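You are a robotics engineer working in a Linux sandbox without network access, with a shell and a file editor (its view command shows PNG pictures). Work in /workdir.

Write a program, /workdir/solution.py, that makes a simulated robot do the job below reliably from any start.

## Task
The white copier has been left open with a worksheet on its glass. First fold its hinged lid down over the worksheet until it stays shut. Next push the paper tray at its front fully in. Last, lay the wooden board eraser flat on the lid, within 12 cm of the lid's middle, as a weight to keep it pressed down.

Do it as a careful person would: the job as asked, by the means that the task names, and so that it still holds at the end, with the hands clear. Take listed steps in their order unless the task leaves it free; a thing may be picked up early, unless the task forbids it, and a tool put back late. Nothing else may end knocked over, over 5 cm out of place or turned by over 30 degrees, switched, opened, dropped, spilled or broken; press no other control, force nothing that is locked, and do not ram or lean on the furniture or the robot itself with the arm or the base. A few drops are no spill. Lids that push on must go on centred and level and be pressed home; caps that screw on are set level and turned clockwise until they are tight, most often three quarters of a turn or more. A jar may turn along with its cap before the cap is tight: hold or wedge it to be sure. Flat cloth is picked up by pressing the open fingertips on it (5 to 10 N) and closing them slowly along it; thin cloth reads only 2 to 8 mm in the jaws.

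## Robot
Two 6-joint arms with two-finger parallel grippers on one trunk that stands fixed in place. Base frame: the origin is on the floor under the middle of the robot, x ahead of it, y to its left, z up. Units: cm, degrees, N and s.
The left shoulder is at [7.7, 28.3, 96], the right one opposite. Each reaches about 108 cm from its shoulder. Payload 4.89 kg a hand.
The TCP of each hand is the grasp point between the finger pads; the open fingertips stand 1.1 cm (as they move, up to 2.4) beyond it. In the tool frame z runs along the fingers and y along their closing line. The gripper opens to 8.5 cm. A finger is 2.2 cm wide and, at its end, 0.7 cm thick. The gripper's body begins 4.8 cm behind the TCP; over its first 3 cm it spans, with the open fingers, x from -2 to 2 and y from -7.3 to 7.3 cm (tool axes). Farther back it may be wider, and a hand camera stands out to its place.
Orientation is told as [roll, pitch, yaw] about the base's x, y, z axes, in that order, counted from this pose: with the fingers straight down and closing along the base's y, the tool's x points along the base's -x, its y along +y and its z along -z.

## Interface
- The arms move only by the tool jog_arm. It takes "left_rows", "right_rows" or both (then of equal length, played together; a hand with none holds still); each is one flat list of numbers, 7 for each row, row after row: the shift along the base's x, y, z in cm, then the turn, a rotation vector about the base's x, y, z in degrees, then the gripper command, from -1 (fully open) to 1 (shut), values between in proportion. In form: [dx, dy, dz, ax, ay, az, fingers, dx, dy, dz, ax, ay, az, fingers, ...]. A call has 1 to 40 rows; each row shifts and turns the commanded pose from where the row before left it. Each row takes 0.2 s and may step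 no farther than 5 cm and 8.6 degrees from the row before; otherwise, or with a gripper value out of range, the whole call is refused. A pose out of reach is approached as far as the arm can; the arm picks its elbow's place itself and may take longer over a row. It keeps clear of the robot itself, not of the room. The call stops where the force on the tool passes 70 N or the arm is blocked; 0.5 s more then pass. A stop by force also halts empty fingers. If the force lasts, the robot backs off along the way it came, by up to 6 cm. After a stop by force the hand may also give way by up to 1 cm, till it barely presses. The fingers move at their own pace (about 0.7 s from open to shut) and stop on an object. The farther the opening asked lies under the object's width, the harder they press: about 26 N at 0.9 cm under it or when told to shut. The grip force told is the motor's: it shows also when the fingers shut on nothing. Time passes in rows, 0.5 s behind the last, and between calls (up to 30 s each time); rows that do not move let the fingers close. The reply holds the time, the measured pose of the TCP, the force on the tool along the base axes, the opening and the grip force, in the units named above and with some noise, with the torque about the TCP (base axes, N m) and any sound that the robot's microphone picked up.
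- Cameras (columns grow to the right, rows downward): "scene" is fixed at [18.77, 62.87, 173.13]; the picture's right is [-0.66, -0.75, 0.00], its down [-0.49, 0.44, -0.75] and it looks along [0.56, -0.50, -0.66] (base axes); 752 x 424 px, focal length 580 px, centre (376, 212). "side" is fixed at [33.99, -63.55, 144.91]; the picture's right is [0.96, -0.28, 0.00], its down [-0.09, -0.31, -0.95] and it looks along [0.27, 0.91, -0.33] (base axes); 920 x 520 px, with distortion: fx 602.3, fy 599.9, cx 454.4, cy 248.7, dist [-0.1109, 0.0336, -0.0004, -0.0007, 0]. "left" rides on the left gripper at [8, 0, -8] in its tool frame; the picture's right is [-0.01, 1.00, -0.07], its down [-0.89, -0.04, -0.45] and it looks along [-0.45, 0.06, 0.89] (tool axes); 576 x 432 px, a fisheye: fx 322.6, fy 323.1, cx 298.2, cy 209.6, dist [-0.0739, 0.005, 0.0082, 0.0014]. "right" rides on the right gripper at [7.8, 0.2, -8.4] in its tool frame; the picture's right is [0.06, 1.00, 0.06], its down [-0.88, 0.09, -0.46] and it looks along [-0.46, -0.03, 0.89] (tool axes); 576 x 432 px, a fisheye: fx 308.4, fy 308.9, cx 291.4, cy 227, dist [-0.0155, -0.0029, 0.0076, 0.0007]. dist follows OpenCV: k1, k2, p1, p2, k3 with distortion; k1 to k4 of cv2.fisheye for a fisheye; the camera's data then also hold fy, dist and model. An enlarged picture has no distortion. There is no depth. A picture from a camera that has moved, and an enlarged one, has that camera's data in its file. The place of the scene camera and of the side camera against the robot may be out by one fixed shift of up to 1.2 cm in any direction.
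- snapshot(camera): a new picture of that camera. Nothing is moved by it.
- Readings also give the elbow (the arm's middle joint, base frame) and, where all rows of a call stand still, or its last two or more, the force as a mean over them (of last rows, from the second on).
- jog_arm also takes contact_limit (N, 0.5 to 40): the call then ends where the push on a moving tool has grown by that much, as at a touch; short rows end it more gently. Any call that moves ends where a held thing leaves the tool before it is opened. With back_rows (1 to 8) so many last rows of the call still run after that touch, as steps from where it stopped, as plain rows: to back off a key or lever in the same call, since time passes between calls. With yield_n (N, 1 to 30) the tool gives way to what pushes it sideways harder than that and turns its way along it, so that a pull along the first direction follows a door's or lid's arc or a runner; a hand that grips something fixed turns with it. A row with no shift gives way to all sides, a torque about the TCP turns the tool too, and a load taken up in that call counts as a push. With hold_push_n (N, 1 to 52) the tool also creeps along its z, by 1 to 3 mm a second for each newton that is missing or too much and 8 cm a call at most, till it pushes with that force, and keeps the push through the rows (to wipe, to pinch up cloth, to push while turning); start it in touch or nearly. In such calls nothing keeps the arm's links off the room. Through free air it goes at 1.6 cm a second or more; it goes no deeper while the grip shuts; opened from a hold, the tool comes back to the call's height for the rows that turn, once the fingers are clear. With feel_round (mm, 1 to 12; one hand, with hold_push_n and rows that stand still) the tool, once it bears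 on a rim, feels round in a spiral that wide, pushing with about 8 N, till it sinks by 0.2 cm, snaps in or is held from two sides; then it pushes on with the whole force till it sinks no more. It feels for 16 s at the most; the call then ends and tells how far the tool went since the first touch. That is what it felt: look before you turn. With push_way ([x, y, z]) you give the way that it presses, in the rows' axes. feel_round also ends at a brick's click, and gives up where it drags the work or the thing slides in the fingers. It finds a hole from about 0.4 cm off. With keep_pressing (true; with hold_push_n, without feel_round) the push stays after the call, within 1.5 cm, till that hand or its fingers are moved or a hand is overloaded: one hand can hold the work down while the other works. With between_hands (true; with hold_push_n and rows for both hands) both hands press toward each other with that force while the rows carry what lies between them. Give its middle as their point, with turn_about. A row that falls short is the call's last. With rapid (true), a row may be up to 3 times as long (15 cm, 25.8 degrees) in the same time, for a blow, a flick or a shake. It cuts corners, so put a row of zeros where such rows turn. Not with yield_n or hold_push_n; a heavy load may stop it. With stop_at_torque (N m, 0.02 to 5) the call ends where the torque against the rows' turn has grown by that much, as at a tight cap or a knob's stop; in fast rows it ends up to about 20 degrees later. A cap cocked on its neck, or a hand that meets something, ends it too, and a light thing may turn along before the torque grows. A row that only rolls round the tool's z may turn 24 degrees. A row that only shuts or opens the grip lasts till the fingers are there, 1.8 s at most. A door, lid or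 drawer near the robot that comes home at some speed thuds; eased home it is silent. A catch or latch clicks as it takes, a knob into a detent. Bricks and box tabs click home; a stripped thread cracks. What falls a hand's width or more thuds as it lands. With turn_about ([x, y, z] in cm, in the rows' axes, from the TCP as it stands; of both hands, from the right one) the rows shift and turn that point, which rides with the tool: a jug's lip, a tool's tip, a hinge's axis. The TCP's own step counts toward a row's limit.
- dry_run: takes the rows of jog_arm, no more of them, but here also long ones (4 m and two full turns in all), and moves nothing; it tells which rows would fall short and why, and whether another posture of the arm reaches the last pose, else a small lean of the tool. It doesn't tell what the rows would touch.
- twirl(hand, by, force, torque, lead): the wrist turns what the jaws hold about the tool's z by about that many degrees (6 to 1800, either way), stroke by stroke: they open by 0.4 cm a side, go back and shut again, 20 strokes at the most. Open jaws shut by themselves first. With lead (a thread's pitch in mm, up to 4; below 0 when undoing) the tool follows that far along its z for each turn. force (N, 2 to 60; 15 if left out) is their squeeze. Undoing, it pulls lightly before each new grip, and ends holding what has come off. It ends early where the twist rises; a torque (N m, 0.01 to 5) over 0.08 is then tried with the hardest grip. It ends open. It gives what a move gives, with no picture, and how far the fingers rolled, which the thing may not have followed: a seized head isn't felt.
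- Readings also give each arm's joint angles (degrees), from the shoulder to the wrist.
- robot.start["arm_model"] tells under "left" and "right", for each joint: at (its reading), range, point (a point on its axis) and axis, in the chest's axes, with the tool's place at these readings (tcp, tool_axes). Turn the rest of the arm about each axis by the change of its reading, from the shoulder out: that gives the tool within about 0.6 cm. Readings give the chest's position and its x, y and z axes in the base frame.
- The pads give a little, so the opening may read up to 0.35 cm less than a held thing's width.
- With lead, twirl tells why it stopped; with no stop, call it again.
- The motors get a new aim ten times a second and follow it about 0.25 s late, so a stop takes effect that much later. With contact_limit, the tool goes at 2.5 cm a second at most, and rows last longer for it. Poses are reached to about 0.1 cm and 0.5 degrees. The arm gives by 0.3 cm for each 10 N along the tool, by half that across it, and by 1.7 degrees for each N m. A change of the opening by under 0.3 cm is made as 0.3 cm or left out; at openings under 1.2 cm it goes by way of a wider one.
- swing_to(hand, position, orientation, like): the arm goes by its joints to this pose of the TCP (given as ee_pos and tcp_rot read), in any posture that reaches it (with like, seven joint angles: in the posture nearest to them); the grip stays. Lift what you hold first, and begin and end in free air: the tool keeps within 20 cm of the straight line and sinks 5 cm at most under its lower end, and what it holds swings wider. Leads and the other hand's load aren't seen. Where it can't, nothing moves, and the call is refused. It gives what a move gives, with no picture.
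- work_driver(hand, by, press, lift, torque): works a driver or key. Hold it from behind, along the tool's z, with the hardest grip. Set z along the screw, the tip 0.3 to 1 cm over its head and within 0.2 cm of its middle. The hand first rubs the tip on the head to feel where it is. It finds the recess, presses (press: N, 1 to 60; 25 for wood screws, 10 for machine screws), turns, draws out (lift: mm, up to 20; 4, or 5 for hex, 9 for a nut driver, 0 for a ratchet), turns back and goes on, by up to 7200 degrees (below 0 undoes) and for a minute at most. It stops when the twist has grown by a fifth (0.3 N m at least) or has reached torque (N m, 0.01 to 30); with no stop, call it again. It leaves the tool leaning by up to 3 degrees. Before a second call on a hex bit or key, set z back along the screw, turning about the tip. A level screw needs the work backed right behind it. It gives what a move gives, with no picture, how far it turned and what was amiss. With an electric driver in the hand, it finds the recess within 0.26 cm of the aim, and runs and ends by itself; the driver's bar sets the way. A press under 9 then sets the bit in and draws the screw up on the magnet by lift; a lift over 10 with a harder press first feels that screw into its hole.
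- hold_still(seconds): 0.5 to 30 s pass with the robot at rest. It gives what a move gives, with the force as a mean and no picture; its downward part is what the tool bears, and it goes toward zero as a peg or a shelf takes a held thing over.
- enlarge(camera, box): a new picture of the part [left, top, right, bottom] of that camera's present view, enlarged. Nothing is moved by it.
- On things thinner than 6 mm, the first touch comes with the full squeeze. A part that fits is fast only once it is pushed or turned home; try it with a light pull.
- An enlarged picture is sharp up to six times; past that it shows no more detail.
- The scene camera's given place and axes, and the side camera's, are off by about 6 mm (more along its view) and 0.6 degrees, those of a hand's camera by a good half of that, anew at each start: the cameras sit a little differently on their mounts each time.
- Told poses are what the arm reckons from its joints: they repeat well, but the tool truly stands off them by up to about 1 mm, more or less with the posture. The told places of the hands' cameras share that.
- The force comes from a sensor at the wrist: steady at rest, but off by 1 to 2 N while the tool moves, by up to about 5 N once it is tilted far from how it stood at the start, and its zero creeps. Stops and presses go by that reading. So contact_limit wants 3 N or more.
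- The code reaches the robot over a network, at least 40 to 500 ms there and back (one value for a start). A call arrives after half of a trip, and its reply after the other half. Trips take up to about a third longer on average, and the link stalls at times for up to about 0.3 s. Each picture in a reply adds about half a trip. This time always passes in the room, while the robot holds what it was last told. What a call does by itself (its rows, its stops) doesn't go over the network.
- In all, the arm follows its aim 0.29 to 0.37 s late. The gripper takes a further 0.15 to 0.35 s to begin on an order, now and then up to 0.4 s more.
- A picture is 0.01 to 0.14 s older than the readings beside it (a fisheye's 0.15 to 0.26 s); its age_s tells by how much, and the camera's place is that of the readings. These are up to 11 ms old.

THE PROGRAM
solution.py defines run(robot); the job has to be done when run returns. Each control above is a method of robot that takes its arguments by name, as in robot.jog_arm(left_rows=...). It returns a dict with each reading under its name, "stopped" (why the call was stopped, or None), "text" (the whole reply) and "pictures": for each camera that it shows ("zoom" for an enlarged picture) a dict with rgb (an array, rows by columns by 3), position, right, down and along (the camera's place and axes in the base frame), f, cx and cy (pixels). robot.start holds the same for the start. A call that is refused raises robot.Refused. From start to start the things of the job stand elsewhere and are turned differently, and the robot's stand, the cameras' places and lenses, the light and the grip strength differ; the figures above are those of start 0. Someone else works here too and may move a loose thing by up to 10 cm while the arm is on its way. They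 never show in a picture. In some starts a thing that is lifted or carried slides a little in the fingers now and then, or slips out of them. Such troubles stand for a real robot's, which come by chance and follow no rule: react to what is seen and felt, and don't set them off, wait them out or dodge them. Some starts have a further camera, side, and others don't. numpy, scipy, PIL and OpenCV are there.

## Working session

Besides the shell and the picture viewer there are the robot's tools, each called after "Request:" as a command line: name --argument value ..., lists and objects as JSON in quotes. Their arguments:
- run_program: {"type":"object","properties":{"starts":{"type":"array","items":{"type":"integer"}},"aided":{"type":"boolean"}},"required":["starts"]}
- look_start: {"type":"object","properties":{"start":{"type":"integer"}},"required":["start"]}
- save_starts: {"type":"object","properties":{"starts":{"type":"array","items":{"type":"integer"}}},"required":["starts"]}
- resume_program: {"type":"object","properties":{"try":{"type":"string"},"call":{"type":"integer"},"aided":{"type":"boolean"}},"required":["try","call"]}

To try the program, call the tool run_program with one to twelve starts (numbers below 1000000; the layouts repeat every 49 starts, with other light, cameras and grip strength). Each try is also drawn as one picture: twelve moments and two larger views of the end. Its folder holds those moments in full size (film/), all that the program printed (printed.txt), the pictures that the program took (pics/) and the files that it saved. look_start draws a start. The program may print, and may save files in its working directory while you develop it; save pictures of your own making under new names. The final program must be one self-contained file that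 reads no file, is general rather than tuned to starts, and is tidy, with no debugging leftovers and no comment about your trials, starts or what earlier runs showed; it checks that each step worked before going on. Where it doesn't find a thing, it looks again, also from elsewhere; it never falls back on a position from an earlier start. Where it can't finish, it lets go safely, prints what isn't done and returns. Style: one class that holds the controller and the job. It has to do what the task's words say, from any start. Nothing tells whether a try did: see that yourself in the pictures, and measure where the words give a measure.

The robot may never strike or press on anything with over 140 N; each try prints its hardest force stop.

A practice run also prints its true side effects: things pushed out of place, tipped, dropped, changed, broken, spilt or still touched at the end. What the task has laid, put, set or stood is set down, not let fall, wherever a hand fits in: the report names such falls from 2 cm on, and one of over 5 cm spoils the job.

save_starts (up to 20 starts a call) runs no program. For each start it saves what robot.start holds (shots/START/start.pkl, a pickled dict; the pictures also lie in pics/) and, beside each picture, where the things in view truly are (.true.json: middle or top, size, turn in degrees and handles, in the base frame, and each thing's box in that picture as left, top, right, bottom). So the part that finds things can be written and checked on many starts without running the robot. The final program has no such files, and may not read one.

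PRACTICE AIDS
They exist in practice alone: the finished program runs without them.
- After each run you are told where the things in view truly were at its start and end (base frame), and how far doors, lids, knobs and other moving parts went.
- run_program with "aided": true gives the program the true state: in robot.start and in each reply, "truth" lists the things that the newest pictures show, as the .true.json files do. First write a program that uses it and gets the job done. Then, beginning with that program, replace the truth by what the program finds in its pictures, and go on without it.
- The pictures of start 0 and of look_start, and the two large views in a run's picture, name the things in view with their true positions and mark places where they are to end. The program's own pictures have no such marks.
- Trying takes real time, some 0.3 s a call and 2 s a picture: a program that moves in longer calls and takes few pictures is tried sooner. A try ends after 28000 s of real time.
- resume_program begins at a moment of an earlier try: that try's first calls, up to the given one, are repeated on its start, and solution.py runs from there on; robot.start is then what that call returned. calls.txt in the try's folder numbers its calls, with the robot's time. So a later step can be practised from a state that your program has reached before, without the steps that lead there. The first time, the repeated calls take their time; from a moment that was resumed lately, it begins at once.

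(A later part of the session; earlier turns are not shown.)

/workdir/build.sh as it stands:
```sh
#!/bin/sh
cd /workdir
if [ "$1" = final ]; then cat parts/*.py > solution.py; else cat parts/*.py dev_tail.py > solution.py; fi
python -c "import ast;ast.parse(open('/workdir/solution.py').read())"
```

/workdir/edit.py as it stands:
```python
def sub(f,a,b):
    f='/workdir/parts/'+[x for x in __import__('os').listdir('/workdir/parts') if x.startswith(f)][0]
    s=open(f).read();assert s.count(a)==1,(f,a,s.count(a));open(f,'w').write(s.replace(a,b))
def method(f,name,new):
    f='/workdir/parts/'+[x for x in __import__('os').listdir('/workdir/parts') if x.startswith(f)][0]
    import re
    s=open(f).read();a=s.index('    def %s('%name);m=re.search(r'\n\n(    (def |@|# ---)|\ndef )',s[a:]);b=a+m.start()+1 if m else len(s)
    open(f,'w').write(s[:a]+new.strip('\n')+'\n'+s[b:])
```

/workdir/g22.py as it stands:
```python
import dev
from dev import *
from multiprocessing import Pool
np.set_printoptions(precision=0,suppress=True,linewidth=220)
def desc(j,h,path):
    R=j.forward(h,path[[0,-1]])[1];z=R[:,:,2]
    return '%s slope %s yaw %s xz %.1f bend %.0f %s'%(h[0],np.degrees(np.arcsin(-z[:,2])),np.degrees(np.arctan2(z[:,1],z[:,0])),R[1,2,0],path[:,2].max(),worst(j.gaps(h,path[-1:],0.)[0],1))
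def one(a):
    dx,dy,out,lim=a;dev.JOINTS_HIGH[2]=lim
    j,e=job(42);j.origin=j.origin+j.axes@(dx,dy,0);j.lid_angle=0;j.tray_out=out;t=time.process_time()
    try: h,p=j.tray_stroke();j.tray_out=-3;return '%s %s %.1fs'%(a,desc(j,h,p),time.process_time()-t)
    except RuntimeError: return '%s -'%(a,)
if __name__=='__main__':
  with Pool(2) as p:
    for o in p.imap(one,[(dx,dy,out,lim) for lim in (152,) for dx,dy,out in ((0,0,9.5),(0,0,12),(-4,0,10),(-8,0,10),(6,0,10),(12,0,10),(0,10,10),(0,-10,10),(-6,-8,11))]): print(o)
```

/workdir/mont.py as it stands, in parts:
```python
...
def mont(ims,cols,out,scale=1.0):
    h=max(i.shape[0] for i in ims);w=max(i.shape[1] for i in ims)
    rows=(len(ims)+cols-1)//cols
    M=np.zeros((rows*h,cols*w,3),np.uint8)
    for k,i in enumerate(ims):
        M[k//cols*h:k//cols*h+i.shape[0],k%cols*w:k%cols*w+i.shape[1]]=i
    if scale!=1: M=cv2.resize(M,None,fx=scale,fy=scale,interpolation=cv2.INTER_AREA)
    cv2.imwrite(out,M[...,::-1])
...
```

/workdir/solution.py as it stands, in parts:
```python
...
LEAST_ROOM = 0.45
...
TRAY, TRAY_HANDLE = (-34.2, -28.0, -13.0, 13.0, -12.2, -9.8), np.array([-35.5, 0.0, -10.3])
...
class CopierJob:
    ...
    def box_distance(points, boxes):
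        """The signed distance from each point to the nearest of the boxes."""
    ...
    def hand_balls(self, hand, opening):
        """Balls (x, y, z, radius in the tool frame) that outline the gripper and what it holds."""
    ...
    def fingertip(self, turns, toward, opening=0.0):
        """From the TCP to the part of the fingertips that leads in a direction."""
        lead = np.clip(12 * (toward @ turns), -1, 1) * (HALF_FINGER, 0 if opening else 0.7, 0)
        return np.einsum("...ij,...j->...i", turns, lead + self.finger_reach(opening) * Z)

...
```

```bash
cd /workdir && python odd.py 048 | cut -c1-220; cat odd.py
```

```text
238 d0 p1 s2 short 0.15 -0.47 cop 0.89 0.74 grasp 0.81/1.11 F 3 L4 T6 S3 P8 L3 W1
336 d0 p1 s2 short -0.17 -0.22 cop 0.25 0.03 grasp 0.79/1.06 F 2 L6 T12 S2 P1 L2 W0 
      TRAY 113.0 l 29 [-37.41 1.75 -10.01] F [-1.2 2.7 2.2] op 0.0 gap -1.47 7 heard: thud stopped in row 16 (left hand): the force on the tool changed by as mu
500 d2 p1 s2 short -0.01 -0.28 cop 0.91 0.76 grasp -0.69/-0.07 -0.97/-0.27 0.51/1.13 F 1 L18 T2 S1 D15 P1 L2 W1 
      ERASER None 
501 d0 p2 s2 short -0.02 -0.36 cop 0.93 0.79 grasp 0.71/1.10 0.77/1.00 F 1 L3 T13 S2 P2 L2 W1 
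      ERASER None 
502 d1 p1 s2 short -0.03 -0.28 cop 0.89 0.62 grasp -1.59/-0.34 0.64/1.02 F 1 L2 T6 S3 D15 L2 W1
503 d0 p2 s2 short 0.21 -0.27 cop 0.92 0.73 grasp 1.06/1.15 1.07/1.36 F 1 L5 T5 S3 P2 L3 W1 
      TRAY 79.3 r 25 [-37.88 0.03 -10.33] F [ 0.5 0.3 -0.5] op 0.0 gap -1.37 7 heard: thud stopped in row 13 (right hand): the force on the tool changed by as m 
      LAY 134.8 r 36 [-17.86 -30.15 -5. ] F [ 0.9 -0.5 -0.7] op 3.28 gap 1.76 12 stopped in row 16 (right hand): the held thing left the tool; the comm
504 d0 p2 s1 short 0.10 -0.33 cop 0.90 0.83 grasp 0.98/1.33 1.32/1.94 F 1 L7 T17 S2 P2 L2 W0
505 d0 p1 s1 short -0.05 -0.40 cop 0.85 0.33 grasp 0.95/1.83 F 2 L3 T6 S2 P3 L2 W1
532 d2 p2 s2 short -0.08 -0.32 cop 0.91 0.78 grasp 0.80/1.11 -1.52/0.04 0.30/0.98 1.28/2.03 F 2 L5 T2 S1 P2 D16 L3 W2
581 d1 p2 s3 short -0.38 -0.27 cop 0.19 0.05 grasp 0.80/1.09 -0.57/0.46 1.00/1.36 F 2 L12 T5 S2 P4 L4 D15 W1 
      LAY 163.1 l 19 [-12.42 -27.93 -4.71] F [ 0.2 -1.4 -0.1] op 3.14 gap 1.76 12 stopped in row 6 (left hand): the held thing left the tool; the comman
630 d1 p2 s3 short 0.13 -0.36 cop 0.02 0.02 grasp 0.82/0.98 0.10/0.83 1.32/1.97 F 1 L3 T5 S2 P4 L4 D14 W0 
      LAY 162.2 l 19 [-11.78 -27.68 1.48] F [ 0.1 0.3 -0.5] op 3.23 gap 1.77 12 heard: thud stopped in row 15 (left hand): the held thing left the tool; the co
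91 d0 p1 s2 short -0.33 -0.66 cop 0.87 0.77 grasp 0.90/1.03 F 2 L4 T12 S2 P6 L2 W1 
      TRAY None None
import sys,glob,re
import numpy as np
for d in sorted(glob.glob(f'runs/{sys.argv[1]}_*')):
    L=open(d+'/printed.txt').read().split('\n');ph='';out=[];n=dict(DRAG=0,PICK=0,SURVEY=0);sh=[];fm={}
    for i,l in enumerate(L):
        w=l.split(' ')[0]
        if w in('STROKE','SURVEY','DRAG','PICK','LAY','WITHDRAW'): ph=w if w!='STROKE' else ('TRAY' if sh else 'LID')
        if w in n: n[w]+=1
        if w=='SHORT': sh.append(l.split()[1])
        if w in('TROUBLE','CRASH','Not','Nothing') or l.startswith(('  REFUSED','  DRY','ERASER None','TRAY None')): out.append(l[:90])
        m=re.search(r' F \[([^]]*)\]',l)
        if m: fm[ph]=max(fm.get(ph,0),round(float(np.linalg.norm(np.array(m[1].split(),float)))))
        if 'stopped' in l and (ph in('PICK','SURVEY','WITHDRAW') or 'left the tool' in l or re.search(r' (12|8) stopped',l) and ph=='LAY' or ' 15 stopped' in l and ph=='DRAG') or re.search('sound|thud|heard',l) : out.append(ph+re.sub(' +',' ',l)[:150])
    cs=[l.split()[2] for l in L if l.startswith('COPIER')];g=[l.split()[2]+'/'+l.split()[4] for l in L if l.startswith('GRASP')]
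    print(d.split('start')[1],'d%d p%d s%d'%tuple(n.values()),'short',*sh,'cop',cs[0],min(cs),'grasp',*g,'F',*[k[:1]+str(v) for k,v in fm.items()],*['\n      '+o for o in out])
```

```bash
cd /workdir && ./build.sh final && python lint.py; awk 'length>120' solution.py; wc -l solution.py; grep -n "print(\|open(\|pickle\|truth\|TODO" solution.py; sed -n '/def tray_stroke/,/def footprint/p' solution.py; sed -n '/def judge_eraser/,/def can_rest/p' solution.py
```

```text
1482 lines 109 methods; no doc: ['__init__', 'look', 'look_round', 'behind_lid', 'on_side', 'felt_up', 'joints', 'other', 'shift', 'begin_stroke', 'holds']
['        borne = self.box_distance(self.footprint(eraser)[0][None], [SHELF, LID])[0] < 0.8', '    def footprint(self, eraser):', '        foot, heading, width, height = self.footprint(eraser)', '        foot, heading, _, height = self.footprint(eraser)', '        foot, heading, width, height = self.footprint(eraser)', '        (middle, axes), heading = eraser, self.footprint(eraser)[1]', '        size = np.array([ERASER[0], self.footprint(eraser)[2], 0])', '            way = way[:max(7, np.sum(~self.beside(style[3:] + way @ self.footprint(self.eraser)[1][:, :2])) - 2)]', '            print(f"Nothing is done: {trouble}.")', '                print(f"Not done: {\', \'.join(list(steps)[index:])} ({trouble}).")', '            print(f"Not done: take the hands clear ({trouble}).")']
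1481 solution.py
525:        borne = self.box_distance(self.footprint(eraser)[0][None], [SHELF, LID])[0] < 0.8
1055:    def footprint(self, eraser):
1064:        foot, heading, width, height = self.footprint(eraser)
1140:        foot, heading, _, height = self.footprint(eraser)
1165:        foot, heading, width, height = self.footprint(eraser)
1189:        (middle, axes), heading = eraser, self.footprint(eraser)[1]
1211:        size = np.array([ERASER[0], self.footprint(eraser)[2], 0])
1263:            way = way[:max(7, np.sum(~self.beside(style[3:] + way @ self.footprint(self.eraser)[1][:, :2])) - 2)]
1466:            print(f"Nothing is done: {trouble}.")
1473:                print(f"Not done: {', '.join(list(steps)[index:])} ({trouble}).")
1477:            print(f"Not done: take the hands clear ({trouble}).")
    def tray_stroke(self):
        """The hand and the postures that push the tray in; the fingers may begin steeper and more from the side."""
        ahead = np.append(np.linspace(self.tray_out + 3.5, 0.8, 6), 0)
        styles = self.grid(range(-150, 181, 30), (20, 35, 65, 95), (20, 35, 50, 65), range(-75, 76, 15), (0, 30),
                           (-3, 0, 3))
        spin, first, last, yaw, wider, aside = styles[abs(styles[:, 3]) + styles[:, 4] < 91].T[..., None]
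        early = ahead / ahead[0]
        slopes, yaws = last + (first - last) * early, yaw + np.copysign(wider, yaw) * early
        tips = TRAY_HANDLE + np.stack(np.broadcast_arrays(-ahead, aside, -np.maximum(slopes - 55, 0) / 33), -1)
        angles = np.stack(np.broadcast_arrays(spin, slopes - 90, yaws), -1)
        turns = (self.turn("zyz", angles.reshape(-1, 3)) @ FINGERS_DOWN).reshape(*tips.shape, 3)
        drawbacks = np.maximum(first, last) / 50 + abs(yaw) / 50 + abs(np.sin(np.radians(spin))) / 2 + abs(aside) / 10
        drawbacks += wider / 15 + np.maximum(abs(yaw) + wider - first - 55, 0) / 8
        balls = self.hand_balls(self.working, 0.0)
        riding = tips - self.fingertip(turns, X) + np.outer(np.minimum(ahead, self.tray_out), X)
        gaps = self.box_distance(riding[..., None, :] + balls[:, :3] @ turns.swapaxes(-1, -2), [TRAY]) - balls[:, 3]
        fit = gaps.min((1, 2)) > LEAST_ROOM
        out, self.tray_out = self.tray_out, -3.0
        try:
            return self.best_stroke(tips[fit], turns[fit], drawbacks[fit, 0], X, 0.1)
        finally:
            self.tray_out = out

    def push_tray(self):
        """Push the tray in by its handle till it stands against its stop."""
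        hand, path = self.tray_stroke()
        self.begin_stroke(hand, path)
        self.follow(hand, path[:-1], limit=35)
        short = self.press_home(hand, X, TRAY_HANDLE[0], (7, 15, 24, 35), -0.1)
        self.shift(hand, -2 * X)
        self.jog(hand, *self.forward(hand, self.resample([self.joints(hand), path[3], path[2]], 1.5)[1:])[:2])
        views = self.look_round()
        short += self.refit_copier(views)
        seen = self.see_tray(views)
        if seen is None:
            self.follow(hand, path[2::-1], limit=15)
            seen = self.see_tray(self.survey(hand, TRAY_HANDLE - 3 * X))
        self.tray_out = max(seen or 0.0, short)
        if short > 0.6 or self.tray_out > 1.4:
            raise RuntimeError("the tray did not go fully in")
        self.tray_out = 0.0

    # ---------------------------------------------------------------- choosing a grasp

    def footprint(self, eraser):
    def judge_eraser(self, views, guess):
        """The fit of a guessed pose and whether it is sure; it has no score if the eraser could not lie so."""
        fit = self.fit_eraser(views, guess)
        enough = 0.68 if self.felt_up(fit.pose[1]) else 0.58
        if not self.can_rest(fit.pose):
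            fit.score = 0.0
        elif self.on_side(fit.pose[1]):
            mirrored = fit.pose[0] + 2 * fit.pose[1] @ WOOD_MIDDLE, fit.pose[1] @ self.turn("x", 180)
            fit.pose = max(fit.pose, mirrored, key=lambda pose: self.felt_shown(views[-1], pose))
            fit.score *= 0.6 + 0.35 * self.felt_shown(views[-1], fit.pose)
            enough = 0.83
        fit.sure = fit.share > enough and fit.backing > 2.5
        return fit

    def see_eraser(self, views, from_afar=False, trusted=False):
        """Note where the views show the eraser. A trusted pose is kept unless they speak against it.

        Only views from afar show enough of it to tell that it has rolled over; its felt is sought if no wood shows.
        """
        known = [self.judge_eraser(views, self.eraser)] if self.eraser else []
        before = self.eraser[1] if self.eraser else np.eye(3)
        wood_rolls = (0, 90) if from_afar or self.on_side(before) else (0,)
        felt_rolls = (180,) if from_afar or self.felt_up(before) else ()
        for shelf, rolls in ((SHELF, wood_rolls), (STRIP, felt_rolls)):
            fits = known + [self.judge_eraser(views, guess) for support in (shelf, LID) for roll in rolls
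                            for guess in self.spot_eraser(views, support, roll)]
            sure = [fit for fit in fits if fit.sure and fit.score > 0.8 * max(other.score for other in fits)]
            if sure:
                middle, axes = max(sure, key=lambda fit: fit.score).pose
                end_for_end = axes[:, 0] @ before[:, 0] < 0
                self.note_eraser((middle, axes @ self.turn("z", 180 * end_for_end)))
                return
        if not trusted or (known[0].shown > 10 and known[0].share < 0.4):
            self.note_eraser(None)

    def can_rest(self, eraser):
```

```bash
cd /workdir && python - <<'EOF'
from edit import *
sub('50','''        balls = self.hand_balls(self.working, 0.0)
        riding = tips - self.fingertip(turns, X) + np.outer(np.minimum(ahead, self.tray_out), X)
        gaps = self.box_distance(riding[..., None, :] + balls[:, :3] @ turns.swapaxes(-1, -2), [TRAY]) - balls[:, 3]
        fit = gaps.min((1, 2)) > LEAST_ROOM
''','''        fit = self.clears_tray(tips + np.outer(np.minimum(ahead, self.tray_out), X), turns)
''')
sub('50','''    def tray_stroke(self):
''','''    def clears_tray(self, tips, turns):
        """Which strokes, given as the sliding tray sees them, keep the gripper off all of it but its handle."""
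        balls = self.hand_balls(self.working, 0.0)
        centres = (tips - self.fingertip(turns, X))[..., None, :] + balls[:, :3] @ turns.swapaxes(-1, -2)
        return (self.box_distance(centres, [TRAY]) - balls[:, 3]).min((1, 2)) > LEAST_ROOM

    def tray_stroke(self):
''')
EOF
python g22.py | head -3; ./build.sh final && python lint.py | head -1; awk 'length>120' solution.py; rm -rf parts_v7; cp -r parts parts_v7; cp solution.py solution_v7_final.txt; tail -4 solution.py
```

```text
(0, 0, 9.5, 152) l slope [35. 20.] yaw [-90. -60.] xz -0.0 bend 144 pad 0.11 0.8s
(0, 0, 12, 152) l slope [35. 20.] yaw [-90. -60.] xz -0.0 bend 145 pad 0.11 0.7s
(-4, 0, 10, 152) l slope [35. 20.] yaw [-90. -60.] xz -0.0 bend 148 pad 0.11 0.4s
1485 lines 110 methods; no doc: ['__init__', 'look', 'look_round', 'behind_lid', 'on_side', 'felt_up', 'joints', 'other', 'shift', 'begin_stroke', 'holds']


def run(robot):
    CopierJob(robot).work()
```

Request:
run_program --starts '[48,1017,2203,3391,4578,5764,6952,7139,8326,9514,10701,11888]'

```text
start 48: the program ran to its end; ended at 1684 s after 638 calls; force stops 0; side effects: board eraser doesn't lie flat; board eraser was let fall 3 cm into its place; picture: runs/049_start48/film.png
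truly, at the start (base frame, cm): copier lid middle [91.1, -32.9, 102.3], turned to 52.5 degrees (shut 0.0, open 80.0); copier paper tray middle [71.8, -26.4, 80.3], slid to 10.0 (shut 0.0, open 22.0); board eraser middle [81.5, -55.9, 80.9], turned 166.0 degrees
truly, at the end (base frame, cm): copier lid middle [86.2, -32.3, 90.6], turned to -0.0 degrees (shut 0.0, open 80.0); copier paper tray middle [81.8, -27.5, 80.3], slid to 0.0 (shut 0.0, open 22.0); board eraser middle [78.1, -63.8, 78.3], turned 154.0 degrees
truly, parts that move: copier lid turns from 0 (shut) to 80 (open) degrees: 52.5 at the start, -0 to 52.5 on the way, -0 at the end; copier paper tray slides from 0 (shut) to 220 (open) mm: 100 at the start, -0 to 100 on the way, 0 at the end; copier power key slides from 0 (shut) to 3 (open) mm: -0 at the start, -0 to -0 on the way, -0 at the end; copier copy key slides from 0 (shut) to 3 (open) mm: -0 at the start, -0 to -0 on the way, -0 at the end
Not done: lay the eraser on the lid (the eraser did not come to lie on the lid).

start 1017: the program ran to its end; ended at 173 s after 72 calls; force stops 0; side effects: none; picture: runs/049_start1017/film.png
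truly, at the start (base frame, cm): copier lid middle [72.9, 37.1, 103.6], turned to 52.8 degrees (shut 0.0, open 80.0); copier paper tray middle [56.7, 25.6, 81.5], slid to 9.44 (shut 0.0, open 22.0); board eraser middle [84.7, 14.3, 82.2], turned -99.0 degrees; copier copy key middle [48.2, 41.8, 90.6], slid to -0.0 (shut 0.0, open 0.3)
truly, at the end (base frame, cm): copier lid middle [69.5, 33.4, 91.8], turned to -0.0 degrees (shut 0.0, open 80.0); copier paper tray middle [63.1, 32.6, 81.5], slid to 0.0 (shut 0.0, open 22.0); board eraser middle [69.5, 33.5, 94.4], turned -99.0 degrees; copier copy key middle [48.2, 41.8, 90.6], slid to -0.0 (shut 0.0, open 0.3)
truly, parts that move: copier lid turns from 0 (shut) to 80 (open) degrees: 52.8 at the start, -0 to 52.8 on the way, -0 at the end; copier paper tray slides from 0 (shut) to 220 (open) mm: 94.4 at the start, -0 to 94.4 on the way, 0 at the end; copier copy key slides from 0 (shut) to 3 (open) mm: -0 at the start, -0 to -0 on the way, -0 at the end; copier power key slides from 0 (shut) to 3 (open) mm: -0 at the start, -0 to -0 on the way, -0 at the end

start 2203: the program ran to its end; ended at 312 s after 126 calls; force stops 0; side effects: none; picture: runs/049_start2203/film.png
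truly, at the start (base frame, cm): copier lid middle [99.3, 8.3, 103.2], turned to 56.2 degrees (shut 0.0, open 80.0); copier paper tray middle [79.2, 11.0, 80.6], slid to 9.26 (shut 0.0, open 22.0); board eraser middle [91.3, -18.6, 81.3], turned -134.0 degrees
truly, at the end (base frame, cm): copier lid middle [93.7, 7.8, 90.9], turned to -0.0 degrees (shut 0.0, open 80.0); copier paper tray middle [88.4, 11.7, 80.6], slid to 0.0 (shut 0.0, open 22.0); board eraser middle [93.7, 7.9, 93.5], turned -136.0 degrees
truly, parts that move: copier lid turns from 0 (shut) to 80 (open) degrees: 56.2 at the start, -0 to 56.2 on the way, -0 at the end; copier paper tray slides from 0 (shut) to 220 (open) mm: 92.6 at the start, -0 to 92.6 on the way, 0 at the end; copier power key slides from 0 (shut) to 3 (open) mm: -0 at the start, -0 to -0 on the way, -0 at the end; copier copy key slides from 0 (shut) to 3 (open) mm: -0 at the start, -0 to -0 on the way, -0 at the end

start 3391: the program ran to its end; ended at 235 s after 92 calls; force stops 0; side effects: none; picture: runs/049_start3391/film.png
truly, at the start (base frame, cm): copier lid middle [97.2, -26.9, 103.8], turned to 55.7 degrees (shut 0.0, open 80.0); copier paper tray middle [78.1, -21.3, 81.2], slid to 8.97 (shut 0.0, open 22.0); board eraser middle [92.4, -52.0, 81.9], turned 173.0 degrees
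truly, at the end (base frame, cm): copier lid middle [91.7, -26.5, 91.5], turned to -0.0 degrees (shut 0.0, open 80.0); copier paper tray middle [87.0, -21.9, 81.2], slid to 0.0 (shut 0.0, open 22.0); board eraser middle [91.6, -26.4, 94.1], turned 174.0 degrees
truly, parts that move: copier lid turns from 0 (shut) to 80 (open) degrees: 55.7 at the start, -0 to 55.7 on the way, -0 at the end; copier paper tray slides from 0 (shut) to 220 (open) mm: 89.7 at the start, -0 to 89.7 on the way, 0 at the end; copier power key slides from 0 (shut) to 3 (open) mm: -0 at the start, -0 to -0 on the way, -0 at the end; copier copy key slides from 0 (shut) to 3 (open) mm: -0 at the start, -0 to -0 on the way, -0 at the end

start 4578: the program ran to its end; ended at 198 s after 76 calls; force stops 0; side effects: none; picture: runs/049_start4578/film.png
truly, at the start (base frame, cm): copier lid middle [81.6, 17.9, 101.3], turned to 47.6 degrees (shut 0.0, open 80.0); copier paper tray middle [64.2, 9.2, 80.1], slid to 10.0 (shut 0.0, open 22.0); board eraser middle [98.4, -0.7, 80.7], turned -50.0 degrees
truly, at the end (base frame, cm): copier lid middle [78.5, 15.3, 90.4], turned to -0.0 degrees (shut 0.0, open 80.0); copier paper tray middle [72.0, 15.5, 80.1], slid to 0.0 (shut 0.0, open 22.0); board eraser middle [78.4, 15.5, 92.9], turned -52.0 degrees
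truly, parts that move: copier lid turns from 0 (shut) to 80 (open) degrees: 47.6 at the start, -0 to 47.6 on the way, -0 at the end; copier paper tray slides from 0 (shut) to 220 (open) mm: 100 at the start, -0 to 100 on the way, 0 at the end; copier power key slides from 0 (shut) to 3 (open) mm: -0 at the start, -0 to -0 on the way, -0 at the end; copier copy key slides from 0 (shut) to 3 (open) mm: -0 at the start, -0 to -0 on the way, -0 at the end

start 5764: the program ran to its end; ended at 150 s after 64 calls; force stops 0; side effects: none; picture: runs/049_start5764/film.png
truly, at the start (base frame, cm): copier lid middle [79.3, -29.1, 101.4], turned to 46.1 degrees (shut 0.0, open 80.0); copier paper tray middle [61.7, -26.9, 80.5], slid to 8.53 (shut 0.0, open 22.0); board eraser middle [73.4, -55.6, 81.1], turned 13.0 degrees
truly, at the end (base frame, cm): copier lid middle [75.6, -29.6, 90.8], turned to -0.0 degrees (shut 0.0, open 80.0); copier paper tray middle [70.2, -25.9, 80.5], slid to 0.0 (shut 0.0, open 22.0); board eraser middle [75.6, -29.3, 93.3], turned 19.0 degrees
truly, parts that move: copier lid turns from 0 (shut) to 80 (open) degrees: 46.1 at the start, -0 to 46.1 on the way, -0 at the end; copier paper tray slides from 0 (shut) to 220 (open) mm: 85.3 at the start, -0 to 85.3 on the way, 0 at the end; copier power key slides from 0 (shut) to 3 (open) mm: -0 at the start, -0 to -0 on the way, -0 at the end; copier copy key slides from 0 (shut) to 3 (open) mm: -0 at the start, -0 to -0 on the way, -0 at the end

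start 6952: the program ran to its end; ended at 192 s after 72 calls; force stops 0; side effects: none; picture: runs/049_start6952/film.png
truly, at the start (base frame, cm): copier lid middle [75.1, 33.6, 102.9], turned to 51.6 degrees (shut 0.0, open 80.0); copier paper tray middle [59.2, 23.5, 81.0], slid to 8.62 (shut 0.0, open 22.0); board eraser middle [88.7, 11.9, 81.7], turned -173.0 degrees; copier copy key middle [50.7, 39.3, 90.1], slid to -0.0 (shut 0.0, open 0.3)
truly, at the end (base frame, cm): copier lid middle [71.8, 30.2, 91.3], turned to -0.0 degrees (shut 0.0, open 80.0); copier paper tray middle [65.3, 29.6, 81.0], slid to 0.0 (shut 0.0, open 22.0); board eraser middle [71.6, 30.3, 93.9], turned -163.0 degrees; copier copy key middle [50.7, 39.3, 90.1], slid to -0.0 (shut 0.0, open 0.3)
truly, parts that move: copier lid turns from 0 (shut) to 80 (open) degrees: 51.6 at the start, -0 to 51.6 on the way, -0 at the end; copier paper tray slides from 0 (shut) to 220 (open) mm: 86.2 at the start, -0 to 86.2 on the way, 0 at the end; copier copy key slides from 0 (shut) to 3 (open) mm: -0 at the start, -0 to -0 on the way, -0 at the end; copier power key slides from 0 (shut) to 3 (open) mm: -0 at the start, -0 to -0 on the way, -0 at the end

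start 7139: the program ran to its end; ended at 182 s after 76 calls; force stops 0; side effects: none; picture: runs/049_start7139/film.png
truly, at the start (base frame, cm): copier lid middle [81.0, -28.1, 102.4], turned to 54.4 degrees (shut 0.0, open 80.0); copier paper tray middle [60.5, -25.6, 80.1], slid to 10.0 (shut 0.0, open 22.0); board eraser middle [75.2, -51.9, 80.8], turned 15.0 degrees; framed tulip picture middle [69.2, -66.7, 132.8], turned -175.0 degrees
truly, at the end (base frame, cm): copier lid middle [75.8, -28.6, 90.4], turned to -0.0 degrees (shut 0.0, open 80.0); copier paper tray middle [70.5, -24.8, 80.1], slid to 0.0 (shut 0.0, open 22.0); board eraser middle [75.6, -28.4, 93.0], turned 9.0 degrees; framed tulip picture middle [69.2, -66.7, 132.8], turned -175.0 degrees
truly, parts that move: copier lid turns from 0 (shut) to 80 (open) degrees: 54.4 at the start, -0 to 54.4 on the way, -0 at the end; copier paper tray slides from 0 (shut) to 220 (open) mm: 100 at the start, -0 to 100 on the way, 0 at the end; copier power key slides from 0 (shut) to 3 (open) mm: -0 at the start, -0 to -0 on the way, -0 at the end; copier copy key slides from 0 (shut) to 3 (open) mm: -0 at the start, -0 to -0 on the way, -0 at the end

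start 8326: the program ran to its end; ended at 215 s after 90 calls; force stops 0; side effects: none; picture: runs/049_start8326/film.png
truly, at the start (base frame, cm): copier lid middle [93.9, -20.9, 101.7], turned to 50.0 degrees (shut 0.0, open 80.0); copier paper tray middle [73.6, -15.8, 80.1], slid to 11.1 (shut 0.0, open 22.0); board eraser middle [86.3, -44.0, 80.8], turned 165.0 degrees
truly, at the end (base frame, cm): copier lid middle [89.4, -20.7, 90.4], turned to -0.0 degrees (shut 0.0, open 80.0); copier paper tray middle [84.7, -16.2, 80.1], slid to 0.0 (shut 0.0, open 22.0); board eraser middle [89.2, -20.4, 93.0], turned 174.0 degrees
truly, parts that move: copier lid turns from 0 (shut) to 80 (open) degrees: 50 at the start, -0 to 50 on the way, -0 at the end; copier paper tray slides from 0 (shut) to 220 (open) mm: 111 at the start, -0 to 111 on the way, 0 at the end; copier power key slides from 0 (shut) to 3 (open) mm: -0 at the start, -0 to -0 on the way, -0 at the end; copier copy key slides from 0 (shut) to 3 (open) mm: -0 at the start, -0 to -0 on the way, -0 at the end

start 9514: the program ran to its end; ended at 152 s after 65 calls; force stops 0; side effects: none; picture: runs/049_start9514/film.png
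truly, at the start (base frame, cm): copier lid middle [98.7, -11.7, 102.9], turned to 50.0 degrees (shut 0.0, open 80.0); copier paper tray middle [79.0, -8.9, 81.3], slid to 10.0 (shut 0.0, open 22.0); board eraser middle [92.6, -36.8, 82.0], turned -89.0 degrees
truly, at the end (base frame, cm): copier lid middle [94.3, -12.0, 91.6], turned to -0.0 degrees (shut 0.0, open 80.0); copier paper tray middle [89.0, -8.1, 81.3], slid to 0.0 (shut 0.0, open 22.0); board eraser middle [86.5, -15.4, 94.2], turned -69.0 degrees
truly, parts that move: copier lid turns from 0 (shut) to 80 (open) degrees: 50 at the start, -0 to 50 on the way, -0 at the end; copier paper tray slides from 0 (shut) to 220 (open) mm: 100 at the start, -0 to 100 on the way, 0 at the end; copier power key slides from 0 (shut) to 3 (open) mm: -0 at the start, -0 to -0 on the way, -0 at the end; copier copy key slides from 0 (shut) to 3 (open) mm: -0 at the start, -0 to -0 on the way, -0 at the end

start 10701: the program ran to its end; ended at 178 s after 71 calls; force stops 0; side effects: none; picture: runs/049_start10701/film.png
truly, at the start (base frame, cm): copier lid middle [79.4, -32.1, 103.8], turned to 55.7 degrees (shut 0.0, open 80.0); copier paper tray middle [60.0, -29.6, 81.2], slid to 8.66 (shut 0.0, open 22.0); board eraser middle [72.4, -58.9, 81.9], turned -164.0 degrees
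truly, at the end (base frame, cm): copier lid middle [73.9, -32.6, 91.5], turned to -0.0 degrees (shut 0.0, open 80.0); copier paper tray middle [68.6, -28.8, 81.2], slid to 0.0 (shut 0.0, open 22.0); board eraser middle [73.8, -32.4, 94.1], turned -165.0 degrees
truly, parts that move: copier lid turns from 0 (shut) to 80 (open) degrees: 55.7 at the start, -0 to 55.7 on the way, -0 at the end; copier paper tray slides from 0 (shut) to 220 (open) mm: 86.6 at the start, -0 to 86.6 on the way, 0 at the end; copier power key slides from 0 (shut) to 3 (open) mm: -0 at the start, -0 to -0 on the way, -0 at the end; copier copy key slides from 0 (shut) to 3 (open) mm: -0 at the start, -0 to -0 on the way, -0 at the end

start 11888: the program ran to its end; ended at 202 s after 80 calls; force stops 0; side effects: none; picture: runs/049_start11888/film.png
truly, at the start (base frame, cm): copier lid middle [92.6, -16.1, 102.9], turned to 48.3 degrees (shut 0.0, open 80.0); copier paper tray middle [73.3, -13.2, 81.6], slid to 10.0 (shut 0.0, open 22.0); board eraser middle [88.5, -39.1, 82.3], turned 13.0 degrees
truly, at the end (base frame, cm): copier lid middle [88.5, -16.4, 91.9], turned to -0.0 degrees (shut 0.0, open 80.0); copier paper tray middle [83.2, -12.5, 81.6], slid to 0.0 (shut 0.0, open 22.0); board eraser middle [88.5, -16.4, 94.5], turned 12.0 degrees
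truly, parts that move: copier lid turns from 0 (shut) to 80 (open) degrees: 48.3 at the start, -0 to 48.3 on the way, -0 at the end; copier paper tray slides from 0 (shut) to 220 (open) mm: 100 at the start, -0 to 100 on the way, 0 at the end; copier copy key slides from 0 (shut) to 3 (open) mm: -0 at the start, -0 to -0 on the way, -0 at the end; copier power key slides from 0 (shut) to 3 (open) mm: -0 at the start, -0 to -0 on the way, -0 at the end
```

View /workdir/runs/049_start48/film.png

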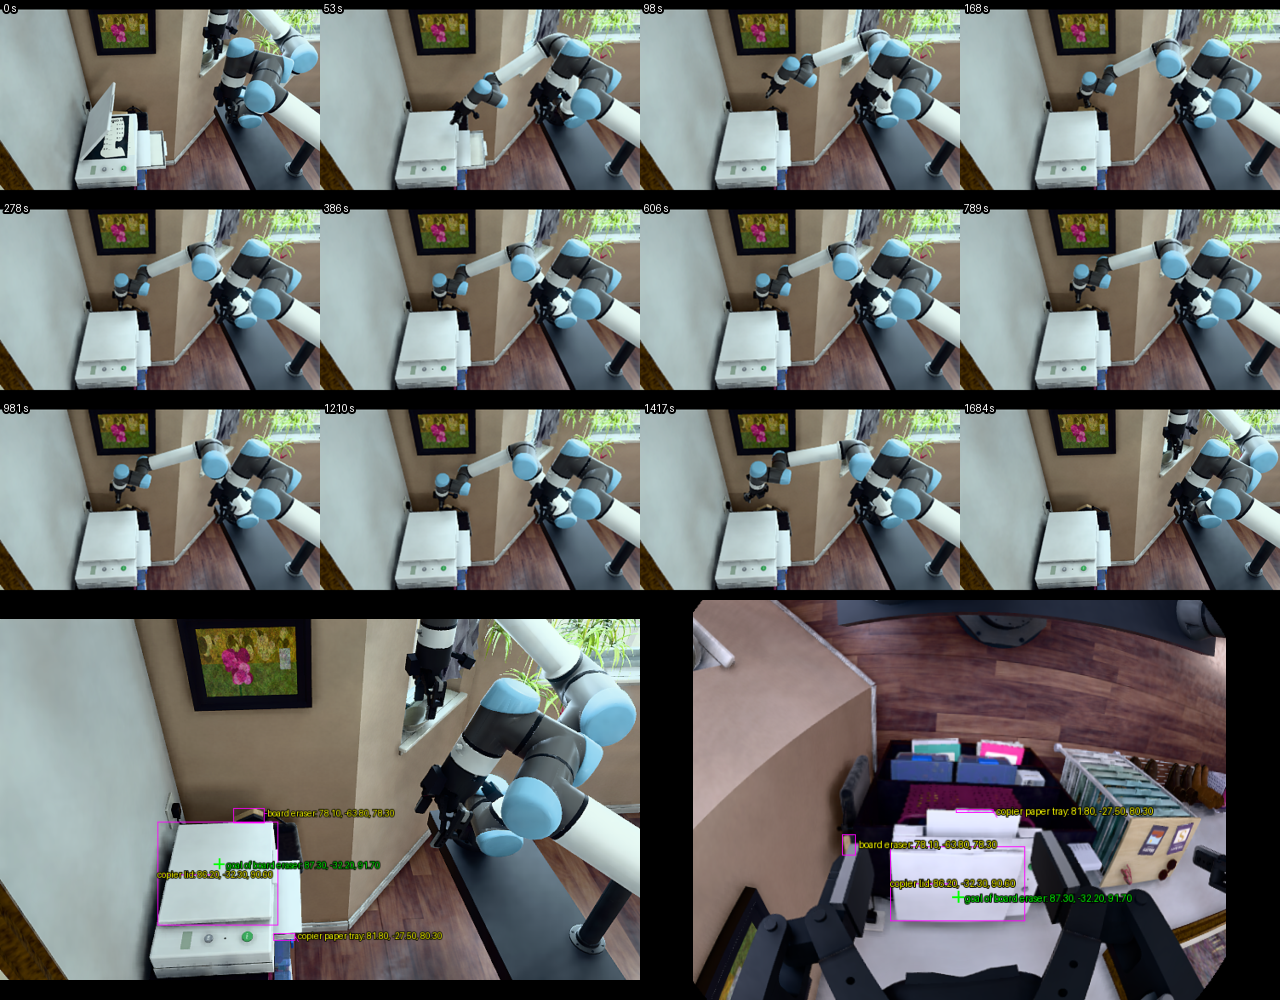

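```bash
cd /workdir && ls runs/049_start48/pics | head -70 | tr '\n' ' '; ls runs/049_start48/pics | wc -l; grep -v dry_run runs/049_start48/calls.txt | sed -n 25,110p | awk '{printf "%s:%s:%s ",$1,$2,substr($4,1,4)}'; cat mont.py
```

```text
000_left.json 000_left.png 000_right.json 000_right.png 000_scene.json 000_scene.png 000_side.json 000_side.png 003_scene.json 003_scene.png 004_right.json 004_right.png 005_left.json 005_left.png 006_side.json 006_side.png 019_scene.json 019_scene.png 020_right.json 020_right.png 021_left.json 021_left.png 022_side.json 022_side.png 039_scene.json 039_scene.png 040_right.json 040_right.png 041_left.json 041_left.png 042_side.json 042_side.png 046_right.json 046_right.png 050_right.json 050_right.png 057_right.json 057_right.png 062_right.json 062_right.png 066_right.json 066_right.png 071_right.json 071_right.png 081_right.json 081_right.png 087_right.json 087_right.png 090_right.json 090_right.png 099_right.json 099_right.png 107_right.json 107_right.png 115_right.json 115_right.png 121_right.json 121_right.png 127_right.json 127_right.png 135_right.json 135_right.png 141_right.json 141_right.png 146_right.json 146_right.png 154_right.json 154_right.png 160_right.json 160_right.png 248
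30:88.1:snap 31:88.7:snap 32:89.2:snap 34:97.5:jog_ 35:97.9:snap 37:104.8:jog_ 38:105.2:snap 40:115.6:jog_ 42:121.3:jog_ 43:121.7:snap 44:126.9:jog_ 45:130.9:jog_ 46:133.2:jog_ 47:133.5:snap 49:143.8:jog_ 50:144.2:snap 51:148.9:jog_ 52:153.7:jog_ 53:155.9:jog_ 54:156.5:snap 55:159.7:jog_ 57:162.2:jog_ 59:168.1:jog_ 61:173.3:jog_ 62:173.7:snap 63:175.2:jog_ 64:178.6:jog_ 65:181.6:jog_ 66:183.4:jog_ 67:183.8:snap 69:187.6:jog_ 70:188.0:snap 72:195.3:jog_ 74:207.1:jog_ 76:215.4:jog_ 77:215.8:snap 78:220.0:jog_ 80:227.4:jog_ 82:232.9:jog_ 83:233.3:snap 84:235.3:jog_ 85:238.7:jog_ 86:242.9:jog_ 87:245.3:jog_ 88:247.9:jog_ 89:250.9:jog_ 90:251.3:snap 92:257.3:jog_ 94:263.6:jog_ 95:264.0:snap 97:272.0:jog_ 99:277.6:jog_ 100:278.0:snap 101:279.9:jog_ 102:283.4:jog_ 103:287.6:jog_ 104:290.0:jog_ 105:293.0:jog_ 106:296.0:jog_ 107:296.4:snap 109:302.1:jog_ 111:308.6:jog_ 112:309.0:snap 114:317.1:jog_ 116:322.7:jog_ 117:323.1:snap 118:325.0:jog_ 119:328.4:jog_ 120:332.6:jog_ 121:335.0:jog_ 122:337.6:jog_ 123:340.4:jog_ 124:340.8:snap 126:346.5:jog_ 128:352.9:jog_ 129:353.2:snap 131:361.3:jog_ 133:366.9:jog_ 134:367.3:snap 135:369.2:jog_ 136:372.6:jog_ 137:376.7:jog_ 138:379.1:jog_ 139:381.9:jog_ 140:384.9:jog_ 141:385.2:snap import sys,pickle,numpy as np,cv2
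def mont(ims,cols,out,scale=1.0):
    h=max(i.shape[0] for i in ims);w=max(i.shape[1] for i in ims)
    rows=(len(ims)+cols-1)//cols
    M=np.zeros((rows*h,cols*w,3),np.uint8)
    for k,i in enumerate(ims):
        M[k//cols*h:k//cols*h+i.shape[0],k%cols*w:k%cols*w+i.shape[1]]=i
    if scale!=1: M=cv2.resize(M,None,fx=scale,fy=scale,interpolation=cv2.INTER_AREA)
    cv2.imwrite(out,M[...,::-1])
if __name__=='__main__':
    cam=sys.argv[1]; ims=[]
    for s in sys.argv[3:]:
        d=pickle.load(open(f'shots/{s}/start.pkl','rb'))
        im=d['pictures'][cam]['rgb'].copy()
        cv2.putText(im,s,(5,25),0,0.8,(255,255,0),2); ims.append(im)
    mont(ims,3,sys.argv[2])
```

```bash
cd /workdir && python - <<'EOF'
from mont import *
ims=[]
for n in (50,62,71,81,87,90,99,107,115):
    im=cv2.imread(f'runs/049_start48/pics/{n:03d}_right.png')[...,::-1].copy();im=(255*(im/255)**.6).astype(np.uint8);cv2.putText(im,str(n),(5,25),0,.8,(255,255,0),2);ims.append(im)
mont(ims,3,'v/m.png',.8)
EOF
```

```text
(no output)
```

View /workdir/v/m.png

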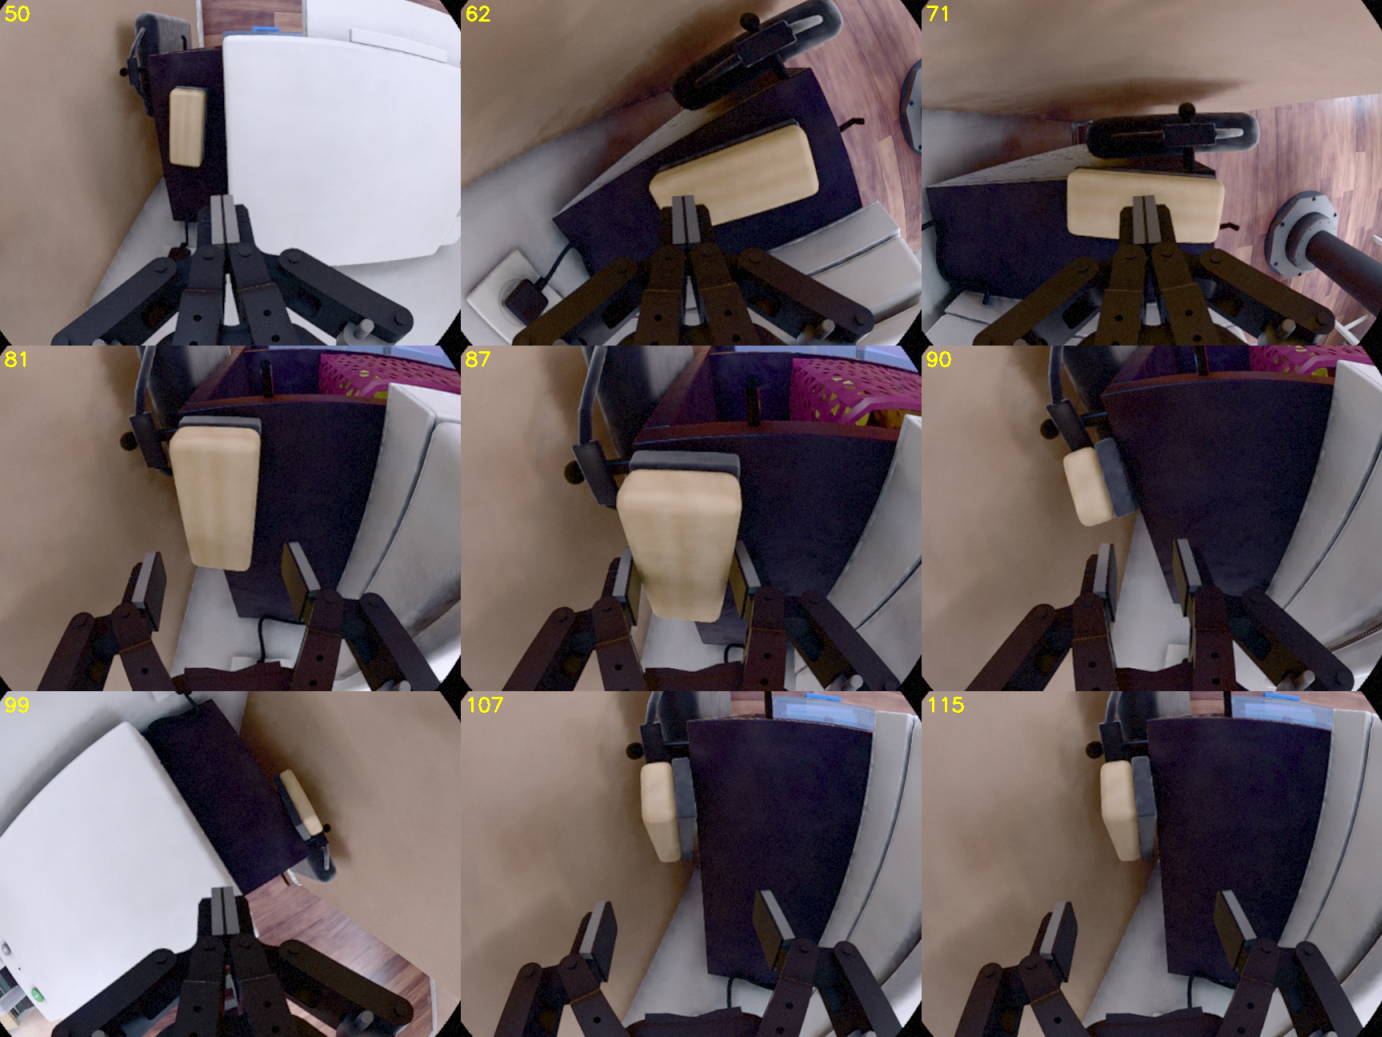

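```bash
cd /workdir && ./build.sh; cat sim.py | head -80
```

```text
"""Offline kinematic stand-in: runs the planning of the whole job with true places."""
from dev import *
from multiprocessing import Pool
import traceback,os
SLIP=bool(os.environ.get('SLIP'))
def yaw(e): return (np.degrees(np.arctan2(e[1][1,0],e[1][0,0]))+90)%180-90
class Sim(CopierJob):
    def setpose(s,h,p,R):
        s.reading=dict(s.reading);q,ok=s.inverse(h,p,R)
        s.reading[h+'_ee_pos']=s.axes@p+s.origin
        s.reading[h+'_tcp_rot']=Rotation.from_matrix(s.axes@R@FINGERS_DOWN.T).as_euler('xyz',degrees=True)
        s.reading[h+'_joint angles']=np.insert(q[0],2,0)
    def jog(s,h,places,turns,check=False,**o):
        turns=np.broadcast_to(turns,(len(places),3,3));s.t+=.2*len(places)+.8
        for p,R in zip(places,turns):
            if h in s.held and 'contact_limit' in o and p[1]>-20 and (p+R@s.held[h][0])[2]<1.65: return 'touch'
            if o.get('contact_limit')==4 and p[2]<s.floor: return 'touch'
            s.setpose(h,p,R)
        if check and not (s.phase=='tray' and places[-1][2]<0 and places[0][2]<0):
            g=s.gaps(h,s.inverse(h,places,turns)[0],other=s.bulk(s.other(h),s.joints(s.other(h))))
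            if g.min()<s.least[0]: s.least=(g.min(),s.phase,worst(g.min(0),1))
    def set_jaws(s,h,op,rows=1):
        s.asked[h]=op;s.opening[h]=op if not s.span or op>s.span else s.span
    def press_home(s,h,way,home,*a):
        p,R=s.pose(h);s.setpose(h,p+way*(home-(p+s.fingertip(R,way))@way),R);s.out+=' '+h[0];return 0.
    def fit_copier(s,*a,**k): return 1.
    def see_lid(s,v): return 0.
    see_tray=see_lid
    def look(s,c): return {}
    def see_held(s,h): pass
    def survey(s,*a): p,s.phase=s.phase,'survey';r=super().survey(*a);s.phase=p;return r
    def hover(s,*a):
        sp,s.span=s.span,0;r=super().hover(*a);s.span=sp;return r
    def slide_poses(s,e,st,W): s.W=W;return super().slide_poses(e,st,W)
    def slide(s,h,st,W):
        s.phase='drag';s.floor=-99 if s.beside(st[3:]) else s.slide_poses(s.eraser,st[None],0)[0][0,2];s.pend=[None,(h,st)];super().slide(h,st,W);s.floor=-99
    pend=[]
    def see_eraser(s,*a,**k):
        x=s.pend.pop(0) if s.pend else None
        if x: s.physics(*x,s.W)
        s.note_eraser(s.E)
    def physics(s,h,st,W):
        sh=W[-1];s.out+=' |%s %s %s|'%(h[0],st.round(0).astype(int).tolist(),sh[:2].round(1).tolist());m,a=s.E;r=s.r
        if s.beside(st[3:]):
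            p=m+a[:,:2]@st[3:]+r.normal(0,.15,3)*(1,1,0);n=4;c=r.uniform(5,6.5);mu=r.uniform(.05,.2);R=r.uniform(.9,1.4)
            for sh in np.repeat(np.diff(W,axis=0),4,0):
                p=p+sh/n;l=complex(*((p-m)@a)[:2]);core=np.clip(l.real,-5,5)+1j*np.clip(l.imag,-1.8,1.8);nm=np.exp(1j*np.angle(core-l));lev=1j*core/nm/c;mo=complex(*(sh@a)[:2])/nm
                f=mo-lev*(lev.conjugate()*mo).real/(1+abs(lev)**2);f=1+1j*np.clip(f.imag/max(f.real,1e-6),-mu,mu);sp=(lev.conjugate()*f).real
                am=max(.5+R-abs(core-l),0)/max(1+sp*lev.real,.3);d=am*f*nm;m=m+a[:,:2]@(d.real,d.imag);a=Rz(am*sp/c)@a
            s.E=m,a
        elif not SLIP: s.E=(m+sh+r.normal(0,.15,3)*(1,1,0),Rz(r.normal(0,.01)*np.linalg.norm(sh))@a)
    def better_places(s,*a): o=s.out;r=super().better_places(*a);s.out=o;return r
    def best_grasp(s,e):
        g=super().best_grasp(e);s.out+=' (%.1f %.1f %.0f) m%.2f r%.2f'%(*e[0][:2],yaw(e),g[0],g[1]);return g
    def pick(s,h,st,op):
        s.phase='pick';s.out+=' PICK %s %s'%(h[0],st.round(1).tolist());s.span=s.grasp_poses(s.eraser,st[None])[2][0];return super().pick(h,st,op)
    def lay(s,h):
        s.phase='lay';p,R=s.lay_pose(h);s.E=(p+R@s.held[h][0],R@s.held[h][1]);r=super().lay(h);s.span=0;s.out+=' LAID %.0f'%np.linalg.norm((s.E[0]-LID_MIDDLE)[:2]);return r
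def one(a):
    s,k=a;_,e=job(s);j=Sim(Fake(start(s)));j.origin,j.axes=_.origin,_.axes;r=j.r=np.random.default_rng(100*s+k);t=time.process_time()
    while k:
        e=(np.array([r.uniform(*((-22,-7) if k<10 else (-8,-3))),r.uniform(-31.8,-25),-10.5]),Rz(r.uniform(0,np.pi)))
        if e[0][1]+5.5*abs(e[1][1,0])+2.3*abs(e[1][0,0])<-22.3 and e[0][0]+5.5*abs(e[1][0,0])+2.3*abs(e[1][1,0])<-.5: break
    T=truth(s);j.lid_angle=T['copier lid']['now'];j.tray_out=T['copier paper tray']['now']
    j.E=e;j.span=0;j.t=0;j.out='%d/%d'%(s,k);j.least=(9,'','')
    try:
        j.phase='lid';j.shut_lid();j.phase='tray';j.push_tray();j.lay_eraser();j.phase='home';j.withdraw()
    except RuntimeError as x: j.out+=' FAIL %s %s'%(j.phase,x)
    except Exception: j.out+=traceback.format_exc()
    return j.out+' least %.2f %s %s'%j.least+' cpu %.0fs t %.0f'%(time.process_time()-t,j.t)
if __name__=='__main__':
  S=eval(sys.argv[1]);K=eval(sys.argv[2]) if len(sys.argv)>2 else [0]
  with Pool(2) as p:
    for o in p.imap(one,[(s,k) for k in K for s in S]): print(o,flush=True)
```

Request:
save_starts --starts '[48]'

```text
shots/48: start.pkl, pics/000_scene.true.json, pics/000_right.true.json, pics/000_left.true.json, pics/000_side.true.json
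```

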